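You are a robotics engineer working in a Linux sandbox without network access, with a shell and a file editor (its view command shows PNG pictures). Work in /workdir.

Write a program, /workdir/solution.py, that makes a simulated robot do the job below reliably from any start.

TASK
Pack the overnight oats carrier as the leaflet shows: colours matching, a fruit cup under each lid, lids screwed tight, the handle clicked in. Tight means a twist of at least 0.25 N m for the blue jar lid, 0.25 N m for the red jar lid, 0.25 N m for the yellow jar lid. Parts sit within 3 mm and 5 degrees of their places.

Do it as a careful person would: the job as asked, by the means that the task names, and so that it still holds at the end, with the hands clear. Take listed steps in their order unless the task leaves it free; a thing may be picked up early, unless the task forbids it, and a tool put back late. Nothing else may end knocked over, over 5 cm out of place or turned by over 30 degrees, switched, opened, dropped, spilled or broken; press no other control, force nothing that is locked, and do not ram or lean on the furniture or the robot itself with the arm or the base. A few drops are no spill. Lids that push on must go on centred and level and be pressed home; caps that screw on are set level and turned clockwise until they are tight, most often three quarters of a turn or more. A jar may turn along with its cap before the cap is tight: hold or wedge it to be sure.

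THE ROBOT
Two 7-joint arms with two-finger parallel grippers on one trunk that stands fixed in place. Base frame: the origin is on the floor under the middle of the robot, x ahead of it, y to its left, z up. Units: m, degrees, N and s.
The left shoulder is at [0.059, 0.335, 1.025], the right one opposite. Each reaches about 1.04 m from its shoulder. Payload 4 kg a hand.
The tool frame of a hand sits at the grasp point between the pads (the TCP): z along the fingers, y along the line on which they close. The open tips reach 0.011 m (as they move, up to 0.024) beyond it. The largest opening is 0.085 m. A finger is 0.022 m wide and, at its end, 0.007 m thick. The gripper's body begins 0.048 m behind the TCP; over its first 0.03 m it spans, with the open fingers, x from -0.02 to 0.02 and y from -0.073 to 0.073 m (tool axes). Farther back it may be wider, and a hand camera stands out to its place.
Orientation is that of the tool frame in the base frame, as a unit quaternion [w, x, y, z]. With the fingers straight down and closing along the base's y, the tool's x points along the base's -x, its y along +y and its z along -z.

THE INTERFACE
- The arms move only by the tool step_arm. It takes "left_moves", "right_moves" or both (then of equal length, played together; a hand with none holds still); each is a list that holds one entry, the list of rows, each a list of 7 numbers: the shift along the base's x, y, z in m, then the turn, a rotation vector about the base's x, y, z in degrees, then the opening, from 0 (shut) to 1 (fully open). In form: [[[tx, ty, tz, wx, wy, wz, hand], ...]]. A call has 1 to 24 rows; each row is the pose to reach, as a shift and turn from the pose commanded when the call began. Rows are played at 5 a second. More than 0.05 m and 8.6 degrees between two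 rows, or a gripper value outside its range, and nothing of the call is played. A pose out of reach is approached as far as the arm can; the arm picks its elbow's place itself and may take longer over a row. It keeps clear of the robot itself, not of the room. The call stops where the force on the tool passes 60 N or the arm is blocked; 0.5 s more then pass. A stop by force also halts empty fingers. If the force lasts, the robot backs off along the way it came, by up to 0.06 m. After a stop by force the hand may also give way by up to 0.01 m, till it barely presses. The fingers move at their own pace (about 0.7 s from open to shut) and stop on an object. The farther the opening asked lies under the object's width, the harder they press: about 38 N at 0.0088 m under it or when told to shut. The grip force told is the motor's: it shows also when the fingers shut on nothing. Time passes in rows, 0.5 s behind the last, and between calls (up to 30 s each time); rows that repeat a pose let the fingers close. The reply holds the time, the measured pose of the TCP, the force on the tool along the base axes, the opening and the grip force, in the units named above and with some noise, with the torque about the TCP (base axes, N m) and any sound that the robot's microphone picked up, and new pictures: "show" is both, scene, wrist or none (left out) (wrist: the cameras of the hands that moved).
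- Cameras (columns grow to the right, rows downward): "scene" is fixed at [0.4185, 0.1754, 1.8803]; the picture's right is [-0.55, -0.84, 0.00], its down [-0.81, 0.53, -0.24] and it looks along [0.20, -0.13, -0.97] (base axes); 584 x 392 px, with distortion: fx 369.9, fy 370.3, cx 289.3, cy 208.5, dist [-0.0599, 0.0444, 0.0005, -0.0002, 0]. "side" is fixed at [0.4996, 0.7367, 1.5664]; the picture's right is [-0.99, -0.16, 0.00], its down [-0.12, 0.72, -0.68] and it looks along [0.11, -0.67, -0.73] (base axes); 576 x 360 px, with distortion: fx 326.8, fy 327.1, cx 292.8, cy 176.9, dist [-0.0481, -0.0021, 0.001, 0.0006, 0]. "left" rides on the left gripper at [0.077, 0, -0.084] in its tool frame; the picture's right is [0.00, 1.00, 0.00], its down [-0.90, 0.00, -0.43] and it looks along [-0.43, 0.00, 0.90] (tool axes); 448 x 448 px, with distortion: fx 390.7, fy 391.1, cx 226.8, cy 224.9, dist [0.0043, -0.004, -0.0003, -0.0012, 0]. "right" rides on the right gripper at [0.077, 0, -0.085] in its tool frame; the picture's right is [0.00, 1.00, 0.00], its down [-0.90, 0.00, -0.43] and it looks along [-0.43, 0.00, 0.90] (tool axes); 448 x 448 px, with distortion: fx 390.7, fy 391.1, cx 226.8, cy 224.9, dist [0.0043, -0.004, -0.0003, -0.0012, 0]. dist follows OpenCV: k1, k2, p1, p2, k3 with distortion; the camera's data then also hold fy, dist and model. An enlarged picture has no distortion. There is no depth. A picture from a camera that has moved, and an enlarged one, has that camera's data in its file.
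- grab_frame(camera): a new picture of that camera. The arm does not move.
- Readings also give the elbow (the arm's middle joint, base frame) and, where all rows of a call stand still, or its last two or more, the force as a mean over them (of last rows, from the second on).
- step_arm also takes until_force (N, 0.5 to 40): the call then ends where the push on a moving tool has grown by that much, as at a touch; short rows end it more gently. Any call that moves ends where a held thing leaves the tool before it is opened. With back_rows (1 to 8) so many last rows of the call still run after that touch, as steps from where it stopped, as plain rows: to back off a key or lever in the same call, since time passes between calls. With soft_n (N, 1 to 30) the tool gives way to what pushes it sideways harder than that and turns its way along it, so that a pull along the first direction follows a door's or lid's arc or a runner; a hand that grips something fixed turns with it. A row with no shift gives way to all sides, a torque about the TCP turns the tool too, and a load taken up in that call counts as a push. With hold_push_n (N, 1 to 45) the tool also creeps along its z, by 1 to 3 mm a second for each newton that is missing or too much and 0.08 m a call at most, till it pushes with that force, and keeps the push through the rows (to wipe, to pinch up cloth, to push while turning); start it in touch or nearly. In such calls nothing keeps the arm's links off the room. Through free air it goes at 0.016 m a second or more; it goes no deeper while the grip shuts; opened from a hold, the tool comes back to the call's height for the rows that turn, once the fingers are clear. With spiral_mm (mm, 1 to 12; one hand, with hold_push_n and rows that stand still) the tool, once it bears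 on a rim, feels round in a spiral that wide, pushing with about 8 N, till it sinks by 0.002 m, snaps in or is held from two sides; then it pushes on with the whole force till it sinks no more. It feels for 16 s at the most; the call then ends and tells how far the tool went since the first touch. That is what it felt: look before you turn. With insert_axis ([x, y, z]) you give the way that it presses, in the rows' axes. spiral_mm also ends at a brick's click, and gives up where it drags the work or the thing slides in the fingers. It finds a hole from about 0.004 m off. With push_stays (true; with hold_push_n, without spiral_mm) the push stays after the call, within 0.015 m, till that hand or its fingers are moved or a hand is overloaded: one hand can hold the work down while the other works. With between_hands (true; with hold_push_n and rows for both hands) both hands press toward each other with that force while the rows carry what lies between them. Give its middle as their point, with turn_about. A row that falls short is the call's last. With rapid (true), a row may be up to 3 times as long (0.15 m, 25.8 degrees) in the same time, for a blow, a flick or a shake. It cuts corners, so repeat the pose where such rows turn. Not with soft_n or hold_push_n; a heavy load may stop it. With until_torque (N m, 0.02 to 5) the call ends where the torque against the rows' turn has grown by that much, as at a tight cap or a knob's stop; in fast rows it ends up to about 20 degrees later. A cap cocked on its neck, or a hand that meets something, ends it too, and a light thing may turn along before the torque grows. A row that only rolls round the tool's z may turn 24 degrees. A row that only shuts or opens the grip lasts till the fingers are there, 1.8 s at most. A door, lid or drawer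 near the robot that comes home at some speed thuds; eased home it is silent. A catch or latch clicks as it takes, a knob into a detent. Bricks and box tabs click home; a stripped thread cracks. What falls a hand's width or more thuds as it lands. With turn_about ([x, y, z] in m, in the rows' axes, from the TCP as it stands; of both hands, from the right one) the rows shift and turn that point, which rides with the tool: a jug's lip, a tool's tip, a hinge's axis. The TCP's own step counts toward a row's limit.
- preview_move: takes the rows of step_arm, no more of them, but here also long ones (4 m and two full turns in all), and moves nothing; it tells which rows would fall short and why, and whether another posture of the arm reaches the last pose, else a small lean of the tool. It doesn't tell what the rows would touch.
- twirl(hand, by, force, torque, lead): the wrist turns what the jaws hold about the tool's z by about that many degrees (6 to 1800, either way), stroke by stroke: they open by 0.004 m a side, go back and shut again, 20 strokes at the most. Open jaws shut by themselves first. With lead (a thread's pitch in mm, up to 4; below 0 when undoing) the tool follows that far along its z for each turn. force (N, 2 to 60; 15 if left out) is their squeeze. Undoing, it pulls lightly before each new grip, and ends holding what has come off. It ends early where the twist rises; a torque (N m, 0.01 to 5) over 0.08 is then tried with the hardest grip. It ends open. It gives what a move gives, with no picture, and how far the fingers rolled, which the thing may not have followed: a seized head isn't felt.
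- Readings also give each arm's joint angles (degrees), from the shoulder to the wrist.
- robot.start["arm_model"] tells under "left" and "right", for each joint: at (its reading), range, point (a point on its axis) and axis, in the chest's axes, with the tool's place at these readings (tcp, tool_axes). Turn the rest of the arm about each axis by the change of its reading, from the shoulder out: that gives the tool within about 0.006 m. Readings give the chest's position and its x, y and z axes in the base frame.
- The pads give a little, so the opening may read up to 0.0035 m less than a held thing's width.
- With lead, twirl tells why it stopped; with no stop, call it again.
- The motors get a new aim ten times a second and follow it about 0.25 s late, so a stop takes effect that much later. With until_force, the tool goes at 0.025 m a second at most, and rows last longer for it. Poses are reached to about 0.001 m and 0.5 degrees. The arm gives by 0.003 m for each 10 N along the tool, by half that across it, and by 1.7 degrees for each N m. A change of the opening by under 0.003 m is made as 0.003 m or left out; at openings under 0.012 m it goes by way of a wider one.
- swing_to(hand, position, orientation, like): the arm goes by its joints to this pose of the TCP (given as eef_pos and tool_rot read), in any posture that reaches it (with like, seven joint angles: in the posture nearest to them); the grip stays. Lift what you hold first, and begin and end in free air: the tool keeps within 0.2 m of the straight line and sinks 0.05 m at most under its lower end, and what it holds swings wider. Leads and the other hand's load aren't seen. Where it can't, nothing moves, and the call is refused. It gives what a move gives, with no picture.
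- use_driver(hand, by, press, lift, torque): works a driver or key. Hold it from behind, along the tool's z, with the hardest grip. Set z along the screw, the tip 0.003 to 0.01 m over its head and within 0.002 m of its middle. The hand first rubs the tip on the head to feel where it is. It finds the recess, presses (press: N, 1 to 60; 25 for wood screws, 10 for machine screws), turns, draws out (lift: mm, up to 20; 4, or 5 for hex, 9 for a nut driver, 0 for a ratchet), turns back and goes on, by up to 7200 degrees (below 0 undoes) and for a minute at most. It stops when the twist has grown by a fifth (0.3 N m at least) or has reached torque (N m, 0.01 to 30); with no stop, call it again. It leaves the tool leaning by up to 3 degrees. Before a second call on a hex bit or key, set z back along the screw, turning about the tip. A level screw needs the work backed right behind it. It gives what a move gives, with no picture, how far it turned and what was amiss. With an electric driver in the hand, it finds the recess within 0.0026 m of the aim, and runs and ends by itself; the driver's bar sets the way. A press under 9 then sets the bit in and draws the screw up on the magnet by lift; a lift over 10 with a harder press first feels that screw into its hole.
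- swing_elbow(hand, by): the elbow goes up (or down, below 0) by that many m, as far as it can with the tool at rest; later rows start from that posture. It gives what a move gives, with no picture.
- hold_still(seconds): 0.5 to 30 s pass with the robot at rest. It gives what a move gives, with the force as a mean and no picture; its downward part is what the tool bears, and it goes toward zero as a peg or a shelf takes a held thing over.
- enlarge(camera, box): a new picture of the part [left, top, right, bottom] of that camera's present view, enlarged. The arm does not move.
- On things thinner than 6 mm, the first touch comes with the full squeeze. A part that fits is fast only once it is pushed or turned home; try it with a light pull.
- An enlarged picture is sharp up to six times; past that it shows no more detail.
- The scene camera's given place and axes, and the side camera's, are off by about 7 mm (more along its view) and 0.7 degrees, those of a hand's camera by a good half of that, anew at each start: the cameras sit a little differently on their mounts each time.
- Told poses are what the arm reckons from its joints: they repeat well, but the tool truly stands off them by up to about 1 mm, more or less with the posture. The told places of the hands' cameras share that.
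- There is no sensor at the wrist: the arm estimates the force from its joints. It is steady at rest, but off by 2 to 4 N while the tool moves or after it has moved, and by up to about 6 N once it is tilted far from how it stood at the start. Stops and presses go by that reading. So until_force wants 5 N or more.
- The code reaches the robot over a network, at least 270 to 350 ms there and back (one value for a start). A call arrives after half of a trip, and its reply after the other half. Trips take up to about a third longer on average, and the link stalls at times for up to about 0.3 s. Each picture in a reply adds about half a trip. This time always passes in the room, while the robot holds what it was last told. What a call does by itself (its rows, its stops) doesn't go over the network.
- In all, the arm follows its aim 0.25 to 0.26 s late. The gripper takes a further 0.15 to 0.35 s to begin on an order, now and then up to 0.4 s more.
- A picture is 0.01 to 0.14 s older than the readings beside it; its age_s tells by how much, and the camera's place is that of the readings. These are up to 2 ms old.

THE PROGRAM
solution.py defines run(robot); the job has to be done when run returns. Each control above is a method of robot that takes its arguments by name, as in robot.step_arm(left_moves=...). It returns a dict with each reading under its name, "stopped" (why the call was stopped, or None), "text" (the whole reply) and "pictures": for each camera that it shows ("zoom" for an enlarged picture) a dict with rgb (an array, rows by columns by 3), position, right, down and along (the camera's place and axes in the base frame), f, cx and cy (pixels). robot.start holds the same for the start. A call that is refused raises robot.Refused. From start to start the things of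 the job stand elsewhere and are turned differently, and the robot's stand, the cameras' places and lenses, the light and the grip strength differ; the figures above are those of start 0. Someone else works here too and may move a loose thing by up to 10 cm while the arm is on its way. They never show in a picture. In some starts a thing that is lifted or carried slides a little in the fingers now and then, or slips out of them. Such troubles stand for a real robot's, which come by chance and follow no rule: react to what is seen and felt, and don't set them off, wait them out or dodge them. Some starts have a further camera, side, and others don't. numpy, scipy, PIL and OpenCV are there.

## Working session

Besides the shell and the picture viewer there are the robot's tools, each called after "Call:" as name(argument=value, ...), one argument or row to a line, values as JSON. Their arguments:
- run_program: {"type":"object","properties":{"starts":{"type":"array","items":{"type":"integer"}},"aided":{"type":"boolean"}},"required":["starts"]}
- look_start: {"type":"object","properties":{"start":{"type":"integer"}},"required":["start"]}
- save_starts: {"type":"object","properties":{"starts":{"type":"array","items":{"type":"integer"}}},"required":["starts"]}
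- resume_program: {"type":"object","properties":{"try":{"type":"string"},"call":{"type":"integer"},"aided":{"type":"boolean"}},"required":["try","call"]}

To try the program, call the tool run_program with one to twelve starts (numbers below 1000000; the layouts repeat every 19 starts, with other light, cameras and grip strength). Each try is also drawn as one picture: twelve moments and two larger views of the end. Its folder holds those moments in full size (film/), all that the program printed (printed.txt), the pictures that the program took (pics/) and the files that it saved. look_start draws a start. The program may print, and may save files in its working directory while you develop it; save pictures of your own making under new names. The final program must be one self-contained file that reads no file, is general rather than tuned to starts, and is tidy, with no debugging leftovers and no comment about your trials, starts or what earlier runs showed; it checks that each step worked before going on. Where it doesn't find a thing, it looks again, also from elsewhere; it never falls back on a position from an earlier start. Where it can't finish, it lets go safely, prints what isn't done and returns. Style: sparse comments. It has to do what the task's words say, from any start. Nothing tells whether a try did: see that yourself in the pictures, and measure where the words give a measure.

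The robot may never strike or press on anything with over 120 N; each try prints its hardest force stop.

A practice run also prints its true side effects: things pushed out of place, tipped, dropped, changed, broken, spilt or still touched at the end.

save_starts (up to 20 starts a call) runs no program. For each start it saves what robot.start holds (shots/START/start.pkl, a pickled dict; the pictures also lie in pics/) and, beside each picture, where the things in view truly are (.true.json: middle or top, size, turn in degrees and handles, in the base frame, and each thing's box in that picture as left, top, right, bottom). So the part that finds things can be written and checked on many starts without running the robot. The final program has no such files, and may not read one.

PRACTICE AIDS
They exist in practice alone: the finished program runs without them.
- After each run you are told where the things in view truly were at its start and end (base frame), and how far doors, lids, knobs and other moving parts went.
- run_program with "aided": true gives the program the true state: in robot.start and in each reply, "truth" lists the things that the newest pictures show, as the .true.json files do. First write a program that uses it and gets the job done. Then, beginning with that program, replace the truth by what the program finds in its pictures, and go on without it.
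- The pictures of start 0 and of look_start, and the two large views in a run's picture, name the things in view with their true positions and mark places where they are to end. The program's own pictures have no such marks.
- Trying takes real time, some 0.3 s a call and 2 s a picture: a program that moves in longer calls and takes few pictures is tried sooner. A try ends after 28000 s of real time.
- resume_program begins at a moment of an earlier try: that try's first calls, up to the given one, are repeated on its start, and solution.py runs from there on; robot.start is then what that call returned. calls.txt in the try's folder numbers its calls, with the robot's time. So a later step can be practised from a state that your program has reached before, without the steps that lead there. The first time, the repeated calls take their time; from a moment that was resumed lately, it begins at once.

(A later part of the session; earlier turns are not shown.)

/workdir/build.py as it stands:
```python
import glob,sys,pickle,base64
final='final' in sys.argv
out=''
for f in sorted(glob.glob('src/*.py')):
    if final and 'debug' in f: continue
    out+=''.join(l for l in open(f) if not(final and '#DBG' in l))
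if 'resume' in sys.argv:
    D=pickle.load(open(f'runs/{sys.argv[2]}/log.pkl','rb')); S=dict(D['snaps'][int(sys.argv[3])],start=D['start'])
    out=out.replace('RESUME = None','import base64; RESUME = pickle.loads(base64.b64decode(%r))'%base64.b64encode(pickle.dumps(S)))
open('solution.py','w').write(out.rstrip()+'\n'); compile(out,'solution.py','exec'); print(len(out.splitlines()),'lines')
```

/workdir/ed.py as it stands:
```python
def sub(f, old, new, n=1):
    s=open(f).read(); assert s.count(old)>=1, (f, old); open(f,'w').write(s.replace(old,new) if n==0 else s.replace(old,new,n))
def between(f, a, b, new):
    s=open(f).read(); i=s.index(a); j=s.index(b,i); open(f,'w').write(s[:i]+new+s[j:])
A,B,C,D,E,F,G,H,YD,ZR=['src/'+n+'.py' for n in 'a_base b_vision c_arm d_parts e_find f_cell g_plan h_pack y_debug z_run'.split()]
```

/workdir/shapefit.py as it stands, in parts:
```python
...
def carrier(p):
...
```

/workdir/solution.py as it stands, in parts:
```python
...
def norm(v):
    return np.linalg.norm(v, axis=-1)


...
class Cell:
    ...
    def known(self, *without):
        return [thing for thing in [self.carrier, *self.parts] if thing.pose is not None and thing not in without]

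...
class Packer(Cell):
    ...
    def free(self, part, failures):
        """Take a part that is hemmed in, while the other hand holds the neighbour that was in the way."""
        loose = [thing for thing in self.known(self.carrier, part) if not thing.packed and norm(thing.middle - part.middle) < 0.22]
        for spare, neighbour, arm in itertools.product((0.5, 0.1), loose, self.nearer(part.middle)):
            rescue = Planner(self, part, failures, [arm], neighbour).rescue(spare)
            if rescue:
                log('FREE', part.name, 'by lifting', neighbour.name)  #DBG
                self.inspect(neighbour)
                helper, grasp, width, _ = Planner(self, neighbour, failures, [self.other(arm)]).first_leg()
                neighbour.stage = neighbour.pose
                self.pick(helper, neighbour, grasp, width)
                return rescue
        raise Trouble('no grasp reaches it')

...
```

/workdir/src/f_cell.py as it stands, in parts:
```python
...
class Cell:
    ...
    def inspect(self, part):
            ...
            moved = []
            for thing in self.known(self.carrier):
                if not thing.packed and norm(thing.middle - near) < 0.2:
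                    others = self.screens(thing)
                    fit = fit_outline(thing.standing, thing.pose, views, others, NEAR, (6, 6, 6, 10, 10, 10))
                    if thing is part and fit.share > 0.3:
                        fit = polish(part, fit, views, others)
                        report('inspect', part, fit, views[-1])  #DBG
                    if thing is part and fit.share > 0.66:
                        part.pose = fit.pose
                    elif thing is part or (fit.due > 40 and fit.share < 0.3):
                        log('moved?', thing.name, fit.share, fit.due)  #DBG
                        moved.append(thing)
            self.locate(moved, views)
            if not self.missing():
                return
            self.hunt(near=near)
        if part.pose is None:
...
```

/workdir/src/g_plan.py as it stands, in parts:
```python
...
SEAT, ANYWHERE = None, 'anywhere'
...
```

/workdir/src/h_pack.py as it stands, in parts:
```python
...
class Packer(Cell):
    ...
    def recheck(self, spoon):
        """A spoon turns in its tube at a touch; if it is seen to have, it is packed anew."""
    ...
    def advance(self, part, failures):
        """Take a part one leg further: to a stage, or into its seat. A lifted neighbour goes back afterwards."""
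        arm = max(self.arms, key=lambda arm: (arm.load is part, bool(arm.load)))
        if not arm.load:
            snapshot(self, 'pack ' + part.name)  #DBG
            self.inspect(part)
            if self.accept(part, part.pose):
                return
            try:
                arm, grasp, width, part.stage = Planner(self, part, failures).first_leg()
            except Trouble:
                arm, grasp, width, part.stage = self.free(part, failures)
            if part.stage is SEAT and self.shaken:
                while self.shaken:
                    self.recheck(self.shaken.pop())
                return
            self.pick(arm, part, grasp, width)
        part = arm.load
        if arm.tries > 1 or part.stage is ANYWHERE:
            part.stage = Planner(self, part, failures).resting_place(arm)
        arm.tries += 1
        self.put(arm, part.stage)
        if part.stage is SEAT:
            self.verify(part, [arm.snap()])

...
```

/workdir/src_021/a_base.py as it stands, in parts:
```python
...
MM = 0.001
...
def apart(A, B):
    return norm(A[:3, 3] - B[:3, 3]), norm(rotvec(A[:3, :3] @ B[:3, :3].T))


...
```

```bash
cd /workdir && grep -v " aim " runs/023_start1001/out.txt | cut -c1-190 | head -130
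```

```text
[468 1210s 2558] SNAP pack handle
[473 1223s 2577] inspect handle v1 share 0.95 n 319 w 2 [692.2 309.3 763.9] tilt 90.0 yaw -30.9 err [-0.8  0.3  1.9] 88
[473 1223s 2577]    seated 234.63 3.67 114.72
[473 1223s 2577] plan handle left spare 1 target 2 of 7 cost 9.53 pick 0.25 g 1.27 [-20.   0. 135.] 90.0
[475 1228s 2583] pick handle v2 share 0.96 n 111 w 1 [692.2 309.  763.4] tilt 90.3 yaw -145.3 err [-0.8  0.   1.4] 88
[476 1233s 2587]     step_arm left {'until_force': 9} F [-0.8  1.1 -0.4] T [-0.23 -0.22 -0.28] gap 27.6 
[477 1235s 2595] gripped 20.0 29.1 [-0.2  0.5  0.5]
[478 1238s 2602]     step_arm left {'until_force': 20} F [ 0.5  0.8 -0.7] T [-0.24  0.   -0.07] gap 20.0 
[479 1238s 2603] hold handle v3 share 0.90 n 63 w 1 [692.6 309.  796.2] tilt 90.5 yaw -108.0 err [-0.4 -0.   2.2] 88
[479 1238s 2603]    hold change [ 0.36 -0.03 -0.12 -0.01 -0.1   0.03] 20.0
[479 1238s 2603]    align 141.7 98.8
[479 1238s 2606]    tight or long way 0.02 33
[482 1246s 2621] hold handle v4 share 0.91 n 64 w 1 [627.  344.6 773.4] tilt 90.0 yaw 95.3 err [-0.   0.6  2.4] 88
[482 1246s 2621]    hold change [ 0.15  0.21  0.45  0.19 -0.    0.01] 20.0
[482 1246s 2621]    align 0.25 0.14
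[483 1248s 2628]     step_arm left {'until_force': 7} F [2.  1.  1.5] T [-0.19 -0.13 -0.27] gap 20.0 
[483 1248s 2628]    descent handle left -0.92 xy [0.04 0.2 ]
[485 1252s 2637] SNAP pack handle
[490 1264s 2655] inspect handle v6 share 0.88 n 327 w 2 [626.8 344.6 760.8] tilt 90.0 yaw 87.2 err [-0.2  0.6  0.8] 90
[490 1264s 2655]    seated 342.63 0.6 90.0
[490 1264s 2655] plan handle left spare 1 target 0 of 1 cost 3.74 pick 1.37 g 0.93 [-15.51  -9.26 143.96] 61.98
[495 1279s 2674] track carrier v8 share 0.80 n 302 w 2 [667.    3.9 771.2] tilt 0.0 yaw 0.7 err [-1.  -0.1  0.2] 0
[495 1279s 2674] recheck yellow spoon v8 share 0.72 n 72 w 2 [691.  -73.9 812.5] tilt 0.6 yaw -9.2 err [-1.   0.1  0.5] 0
[495 1279s 2674]    seated 0.56 0.29 9.89
[495 1279s 2674] SNAP pack yellow spoon
[499 1287s 2686] track carrier v10 share 0.73 n 332 w 2 [666.6   4.  771.4] tilt 0.0 yaw 0.7 err [-1.4 -0.   0.4] 0
[499 1287s 2686] inspect yellow spoon v10 share 0.57 n 62 w 2 [690.4 -73.3 813.6] tilt 0.0 yaw -6.5 err [-1.6  0.7  1.6] 0
[499 1287s 2686] moved? yellow spoon 0.57 105.0
[499 1287s 2691] locate yellow spoon  share 0.64 n 67 w 2 [690.1 -73.4 810.4] tilt 3.1 yaw 1.0 err [-1.9  0.6 -1.6] 0
[499 1287s 2691]    seated 3.22 -1.98 3.08
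[499 1287s 2691] plan yellow spoon right spare 1 target 0 of 1 cost 2.17 pick 1.16 g 0.08 [  0.    -4.79 106.16] 20.0
[504 1306s 2714] track carrier v12 share 0.71 n 304 w 2 [667.1   4.6 771.3] tilt 0.0 yaw 0.7 err [-0.9  0.6  0.3] 0
[504 1306s 2714] recheck red spoon v12 share 0.67 n 70 w 2 [690.6   4.6 811.7] tilt 0.2 yaw -1.2 err [-0.4  0.6 -0.3] 0
[504 1306s 2714]    seated 0.43 -0.61 1.94
[508 1316s 2726] track carrier v14 share 0.67 n 240 w 2 [667.2   4.8 771.3] tilt 0.0 yaw 0.7 err [-0.8  0.8  0.3] 0
[508 1316s 2726] recheck blue spoon v14 share 0.69 n 74 w 2 [689.6  83.  811.9] tilt 0.4 yaw -0.4 err [-0.4  1.  -0.1] 0
[508 1316s 2726]    seated 0.14 -0.34 1.21
[508 1316s 2726] SNAP pack yellow spoon
[513 1329s 2740] track carrier v16 share 0.80 n 306 w 2 [666.9   4.  771.2] tilt 0.0 yaw 0.7 err [-1.1 -0.   0.2] 0
[513 1329s 2740] inspect yellow spoon v16 share 0.55 n 60 w 2 [691.  -74.  812.8] tilt 0.0 yaw -5.9 err [-1.   0.   0.8] 0
[513 1329s 2740] moved? yellow spoon 0.55 105.0
[513 1329s 2745] locate yellow spoon  share 0.61 n 51 w 2 [691.2 -74.2 817.8] tilt 175.9 yaw -117.9 err [-0.8 -0.2  5.8] 0
[513 1329s 2745]    seated 3.53 109.49 176.3
[513 1329s 2746] plan yellow spoon left spare 1 target 0 of 59 cost inf pick inf g 0.0 [ 0.   12.12 95.  ] 60.0
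[513 1329s 2746] plan yellow spoon left spare 0.5 target 0 of 59 cost inf pick inf g 0.0 [ 0.   12.12 95.  ] 60.0
[513 1329s 2747] rescue yellow spoon right 0.5 1588 0.58 12.0 [ 1.43  2.88 33.44] [-0.07 -0.14  0.99]
[515 1340s 2760] pick yellow spoon v17 share 0.17 n 7 w 0 [691.5 -74.4 817.8] tilt 175.9 yaw -117.9 err [-0.5 -0.4  5.8] 0
[515 1340s 2760] TROUBLE yellow spoon it has moved
[515 1340s 2760] SNAP pack yellow spoon
[519 1348s 2771] track carrier v19 share 0.79 n 308 w 2 [666.9   4.2 771.2] tilt 0.0 yaw 0.7 err [-1.1  0.2  0.2] 0
[519 1348s 2771] inspect yellow spoon v19 share 0.70 n 58 w 2 [691.1 -74.  816.6] tilt 175.6 yaw -122.9 err [-0.9  0.   4.6] 0
[519 1348s 2771]    seated 3.91 108.19 175.74
[519 1348s 2772] plan yellow spoon left spare 1 target 0 of 55 cost inf pick inf g 0.0 [ 0.   12.12 95.  ] 60.0
[519 1348s 2772] plan yellow spoon left spare 0.5 target 0 of 55 cost inf pick inf g 0.0 [ 0.   12.12 95.  ] 60.0
[519 1348s 2773] rescue yellow spoon right 0.5 1445 0.49 12.0 [ 1.51  2.04 32.33] [-0.08 -0.1   0.99]
[521 1354s 2781] pick yellow spoon v20 share 0.17 n 7 w 0 [691.5 -74.4 816.6] tilt 175.5 yaw -123.0 err [-0.5 -0.4  4.6] 0
[521 1354s 2781] TROUBLE yellow spoon it has moved
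[521 1354s 2781] SNAP pack yellow spoon
[525 1362s 2793] track carrier v22 share 0.80 n 310 w 2 [666.9   3.9 770.9] tilt 0.0 yaw 0.8 err [-1.1 -0.1 -0.1] 0
[525 1362s 2793] inspect yellow spoon v22 share 0.61 n 50 w 2 [691.2 -74.5 816.5] tilt 175.1 yaw -133.4 err [-0.8 -0.5  4.5] 0
[525 1362s 2793] moved? yellow spoon 0.61 78.0
[525 1362s 2798] locate yellow spoon  share 0.58 n 63 w 2 [691.1 -74.2 812.1] tilt 0.0 yaw -6.1 err [-0.9 -0.2  0.1] 0
[525 1362s 2798]    seated 0.45 0.25 6.82
[525 1362s 2798] plan yellow spoon right spare 1 target 0 of 1 cost 1.91 pick 0.82 g 0.08 [  0.    -2.43 106.79] 10.0
[530 1380s 2821] track carrier v24 share 0.71 n 300 w 2 [667.1   4.9 771.2] tilt 0.0 yaw 0.7 err [-0.9  0.9  0.2] 0
[530 1380s 2821] recheck red spoon v24 share 0.70 n 68 w 2 [690.6   4.8 811.7] tilt 0.1 yaw 2.2 err [-0.4  0.8 -0.3] 0
[530 1380s 2821]    seated 0.69 -0.51 1.48
[534 1390s 2836] track carrier v26 share 0.64 n 230 w 2 [667.2   4.7 770.9] tilt 0.0 yaw 0.8 err [-0.8  0.7 -0.1] 0
[534 1390s 2836] recheck blue spoon v26 share 0.70 n 74 w 2 [689.6  83.1 811.5] tilt 0.4 yaw -0.9 err [-0.4  1.1 -0.5] 0
[534 1390s 2836]    seated 0.27 -0.44 1.66
[534 1390s 2836] SNAP pack yellow spoon
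[535 1395s 2841]    unwind right [ -73.3   47.8 -108.4   96.9   45.4   98.4  -34.2]
[541 1410s 2865] track carrier v28 share 0.80 n 312 w 2 [666.8   4.1 771.3] tilt 0.0 yaw 0.7 err [-1.2  0.1  0.3] 0
[541 1410s 2865] inspect yellow spoon v28 share 0.57 n 62 w 2 [691.  -74.  812.6] tilt 0.0 yaw -6.0 err [-1.  -0.   0.6] 0
[541 1410s 2865] moved? yellow spoon 0.57 105.0
[541 1410s 2870] locate yellow spoon  share 0.63 n 51 w 2 [691.  -74.4 818.3] tilt 174.7 yaw 87.3 err [-1.  -0.4  6.3] 0
[541 1410s 2870]    seated 4.28 109.84 179.08
[541 1410s 2871] plan yellow spoon left spare 1 target 0 of 59 cost inf pick inf g 0.0 [ 0.   12.12 95.  ] 60.0
[541 1410s 2871] plan yellow spoon left spare 0.5 target 0 of 59 cost inf pick inf g 0.0 [ 0.   12.12 95.  ] 60.0
[541 1410s 2872] rescue yellow spoon right 0.5 1553 0.57 12.0 [-0.3  -3.6  35.68] [0.01 0.18 0.98]
[543 1421s 2887] pick yellow spoon v29 share 0.17 n 7 w 0 [690.9 -75.  818.4] tilt 174.4 yaw 87.1 err [-1.1 -1.   6.4] 0
[543 1421s 2887] TROUBLE yellow spoon it has moved
[543 1421s 2887] SNAP pack yellow spoon
[547 1428s 2897] track carrier v31 share 0.80 n 311 w 2 [666.8   4.1 771.1] tilt 0.0 yaw 0.8 err [-1.2  0.1  0.1] 0
[547 1428s 2897] inspect yellow spoon v31 share 0.64 n 51 w 2 [691.2 -74.7 815.7] tilt 174.9 yaw 97.5 err [-0.8 -0.7  3.7] 0
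[547 1428s 2897] moved? yellow spoon 0.64 76.0
[547 1428s 2902] locate yellow spoon  share 0.62 n 48 w 2 [691.3 -74.5 808.2] tilt 180.0 yaw 45.3 err [-0.7 -0.5 -3.8] 0
[547 1428s 2902]    seated 1.02 100.11 180.0
[547 1428s 2903] plan yellow spoon left spare 1 target 0 of 59 cost inf pick inf g 0.0 [ 0.   12.12 95.  ] 60.0
[547 1428s 2903] plan yellow spoon left spare 0.5 target 0 of 59 cost inf pick inf g 0.0 [ 0.   12.12 95.  ] 60.0
[547 1428s 2904] rescue yellow spoon right 0.5 645 0.62 12.0 [-0.56 -0.59 36.4 ] [0.03 0.03 1.  ]
[549 1439s 2916] pick yellow spoon v32 share 0.18 n 7 w 0 [691.1 -73.9 808.2] tilt 179.8 yaw 45.3 err [-0.9  0.1 -3.8] 0
[549 1439s 2916] TROUBLE yellow spoon it has moved
[549 1439s 2916] SNAP pack yellow spoon
[553 1447s 2925] track carrier v34 share 0.81 n 308 w 2 [666.9   4.1 771.1] tilt 0.0 yaw 0.7 err [-1.1  0.1  0.1] 0
[553 1447s 2925] inspect yellow spoon v34 share 0.60 n 49 w 2 [691.  -74.1 808.3] tilt 180.0 yaw 45.5 err [-1.  -0.1 -3.7] 0
[553 1447s 2925] moved? yellow spoon 0.6 77.0
[553 1447s 2929] locate yellow spoon  share 0.60 n 65 w 2 [691.  -73.8 812.5] tilt 0.0 yaw -5.7 err [-1.   0.2  0.5] 0
[553 1447s 2929]    seated 0.23 0.42 6.44
[553 1447s 2929] plan yellow spoon right spare 1 target 0 of 1 cost 2.2 pick 0.84 g 0.08 [  0.    -2.43 106.79] 10.0
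[558 1465s 2953] track carrier v36 share 0.72 n 302 w 2 [667.1   4.8 771.1] tilt 0.0 yaw 0.7 err [-0.9  0.8  0.1] 0
[558 1465s 2953] recheck red spoon v36 share 0.68 n 71 w 2 [690.7   4.8 811.3] tilt 0.4 yaw -1.9 err [-0.3  0.8 -0.7] 0
[558 1465s 2953]    seated 0.23 -0.79 2.6
[562 1476s 2965] track carrier v38 share 0.67 n 240 w 2 [667.2   4.7 771.3] tilt 0.0 yaw 0.7 err [-0.8  0.7  0.3] 0
[562 1476s 2966] recheck blue spoon v38 share 0.69 n 74 w 2 [689.5  82.8 811.9] tilt 0.4 yaw -1.5 err [-0.5  0.8 -0.1] 0
[562 1476s 2966]    seated 0.07 -0.37 2.26
[562 1476s 2966] SNAP pack yellow spoon
[567 1490s 2982] track carrier v40 share 0.80 n 306 w 2 [666.9   4.  771.2] tilt 0.0 yaw 0.8 err [-1.1  0.   0.2] 0
[567 1490s 2982] inspect yellow spoon v40 share 0.55 n 60 w 2 [691.1 -74.1 812.4] tilt 0.0 yaw -6.5 err [-0.9 -0.1  0.4] 0
[567 1490s 2982] moved? yellow spoon 0.55 105.0
[567 1490s 2987] locate yellow spoon  share 0.58 n 63 w 2 [691.1 -74.1 812.4] tilt 0.0 yaw -6.4 err [-0.9 -0.1  0.4] 0
[567 1490s 2987]    seated 0.49 0.22 7.17
[567 1490s 2987] plan yellow spoon right spare 1 target 0 of 1 cost 2.18 pick 0.82 g 0.08 [  0.    -2.43 106.79] 10.0
[569 1498s 2998] pick yellow spoon v41 share 0.43 n 24 w 1 [691.1 -74.6 812.4] tilt 0.2 yaw -6.4 err [-0.9 -0.6  0.4] 0
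[570 1502s 3001]     step_arm right {'until_force': 9} F [ 1.1 -2.1 -1.4] T [0.25 0.   0.05] gap 12.8 
[571 1505s 3012] gripped 6.0 34.1 [ 0.5 -1.7  0.6]
[572 1508s 3022]     step_arm right {'until_force': 20} F [ 0.4 -1.2 -2.9] T [ 0.18 -0.02 -0.11] gap 6.0 
[573 1508s 3023] hold yellow spoon v42 share 0.72 n 38 w 1 [690.3 -74.8 850.6] tilt 0.4 yaw -6.3 err [-0.7 -0.8  1.6] 0
[573 1508s 3023]    hold change [-0.22 -0.   -0.    0.01  0.12 -0.03] 6.0
[573 1508s 3023]    align 19.66 7.05
[576 1512s 3035] track carrier v43 share 0.86 n 181 w 1 [666.7   4.  771.2] tilt 0.0 yaw 0.8 err [-0.3 -0.   0.2] 0
[576 1512s 3035] hold yellow spoon v43 share 0.75 n 40 w 1 [690.6 -73.7 869.9] tilt 0.2 yaw 0.7 err [-0.4 -0.7  1.9] 0
[576 1512s 3035]    hold change [-0.25 -0.03  0.   -0.01  0.13 -0.04] 6.0
[576 1512s 3035]    align 0.35 0.22
[577 1517s 3043]     step_arm right {'until_force': 7} F [ 1.1  0.  -0.2] T [0.03 0.02 0.08] gap 6.0 
[578 1521s 3055]     step_arm right {'until_force': 7} F [-0.2 -2.3  3.7] T [0.31 0.16 0.01] gap 6.0 
[578 1521s 3055]    descent yellow spoon left 1.22 xy [0.2  0.03]
[581 1525s 3075] track carrier v44 share 0.85 n 216 w 1 [666.9   3.8 771.2] tilt 0.0 yaw 0.7 err [-0.1 -0.2  0.2] 0
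[581 1525s 3075] verify yellow spoon v44 share 0.45 n 25 w 1 [690.6 -74.4 812.3] tilt 0.2 yaw 0.7 err [-0.4 -0.4  0.3] 0
[581 1525s 3075]    seated 0.48 0.12 0.21
```

```bash
cd /workdir && cat > e8.py <<'EOF'
from ed import *
sub(H,'''            if part.stage is SEAT and self.shaken:
                while self.shaken:
                    self.recheck(self.shaken.pop())
                return
''','''            if self.shaken and part.kind.fastens and part.stage is SEAT:
                spoons, self.shaken = self.shaken, []
                for spoon in spoons:
                    self.recheck(spoon)
                return
''')
sub(F,'''                    if thing is part and fit.share > 0.66:
''','''                    seated = apart(fit.pose, self.carrier.pose @ thing.seat)[0] < 3.5 * MM
                    if thing is part and fit.share > (0.48 if seated else 0.66):
''')
EOF
python3 e8.py && python3 build.py resume 022_start1001 468
```

```text
2133 lines
```

Call:
resume_program(
  try="022_start1001",
  call=468,
  aided=true,
)

```text
start 1001: the program ran to its end; ended at 1465 s after 103 calls; force stops 0; side effects: none; picture: runs/024_start1001/film.png
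truly, at the start (base frame, m): blue oats jar middle [0.632, 0.379, 0.789], turned -7.0 degrees; blueberry cup middle [0.801, 0.233, 0.767], turned -54.0 degrees; blue picnic spoon middle [0.715, -0.2, 0.806], turned -90.0 degrees; red oats jar middle [0.609, 0.46, 0.789], turned -85.0 degrees; raspberry cup middle [0.727, 0.322, 0.767], turned -160.0 degrees; red picnic spoon middle [0.715, -0.255, 0.806], turned -90.0 degrees; yellow oats jar middle [0.642, 0.239, 0.789], turned -20.0 degrees; banana cup middle [0.713, 0.4, 0.767], turned 73.0 degrees; yellow picnic spoon middle [0.715, -0.145, 0.806], turned -90.0 degrees; ice pack middle [0.699, -0.397, 0.769], turned -177.0 degrees; ice pack middle [0.813, 0.412, 0.783], turned -54.0 degrees; blue jar lid middle [0.775, -0.326, 0.768], turned 0.0 degrees; red jar lid middle [0.627, -0.216, 0.768], turned -120.0 degrees; yellow jar lid middle [0.784, -0.221, 0.768], turned 4.0 degrees; carry handle middle [0.8, 0.05, 0.826], turned -90.0 degrees; jar carrier middle [0.661, 0.05, 0.771], turned -90.0 degrees
truly, at the end (base frame, m): blue oats jar middle [0.645, 0.081, 0.795], turned 90.0 degrees; blue picnic spoon middle [0.692, 0.081, 0.812], turned -90.0 degrees; red oats jar middle [0.646, 0.003, 0.795], turned 1.0 degrees; red picnic spoon middle [0.693, 0.003, 0.812], turned -90.0 degrees; yellow oats jar middle [0.646, -0.074, 0.795], turned 91.0 degrees; yellow picnic spoon middle [0.694, -0.074, 0.812], turned -89.0 degrees; ice pack middle [0.724, -0.043, 0.789], turned -90.0 degrees; ice pack middle [0.723, 0.052, 0.789], turned -90.0 degrees; blue jar lid middle [0.645, 0.081, 0.83], turned -158.0 degrees; red jar lid middle [0.646, 0.003, 0.83], turned -98.0 degrees; yellow jar lid middle [0.646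, -0.074, 0.83], turned -71.0 degrees; carry handle middle [0.67, 0.003, 0.833], turned -89.0 degrees
The carrier is packed.
```

```bash
cd /workdir && python3 build.py final && python3 lint.py; awk 'length>127{print FILENAME": "FNR": "length}' solution.py; grep -n "DBG\|log(\|open(" solution.py | head; cp solution.py final_025.py; rm -rf src_025; cp -r src src_025; head -20 solution.py
```

```text
2007 lines
unread attrs set()
undefined set()
longest 131 [(1908, 131)]
solution.py: 1908: 131
290:        red, green, blue = np.moveaxis(np.log(cv2.GaussianBlur(self.rgb, (0, 0), 0.6) + 15), -1, 0)
"""Pack the overnight oats carrier: jars, fruit cups, lids, ice packs, spoons, handle.

The hand cameras are calibrated on the carrier, and parts are located by fitting their outlines.
A planner picks grasps that suit both ends of a move, setting a part down on the way where it
has to be stood up or passed to the other hand. Poses are 4x4 matrices; units are m and degrees.
"""
import functools
import itertools
import re

import cv2
import numpy as np
from scipy.optimize import least_squares
from scipy.spatial.transform import Rotation

HANDS = ('left', 'right')
X, Y, Z = np.eye(3)
MM = 0.001
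```

```bash
cd /workdir && python3 - <<'EOF'
from ed import *
sub(H,'''        loose = [thing for thing in self.known(self.carrier, part) if not thing.packed and norm(thing.middle - part.middle) < 0.22]
''','''        loose = [thing for thing in self.known(self.carrier, part)
                 if not thing.packed and norm(thing.middle - part.middle) < 0.22]
''')
EOF
python3 build.py final && python3 lint.py; cp solution.py final_025.py; rm -rf src_025; cp -r src src_025; grep -n "#" solution.py | grep -v -- "-----" | cut -c1-170
```

```text
2008 lines
unread attrs set()
undefined set()
longest 127 []
192:# Columns of an edge table: point, tangent, normals of both faces, outward direction, tint, crease flag.
195:# Beyond this reach only tinted edges are matched; within it the greys, which are no sure sign, are ignored.
598:        # The camera's place is steadier than the readings, and the commanded pose isn't told at all.
1020:        # A spoon looks much the same from both sides: in doubt it faces as before, or as in the leaflet.
1664:            # Glare may wash the colour out of a face, so the bare edges decide.
2005:        except Exception as reason:  # Whatever stopped the work, the hands still have to let go.
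```

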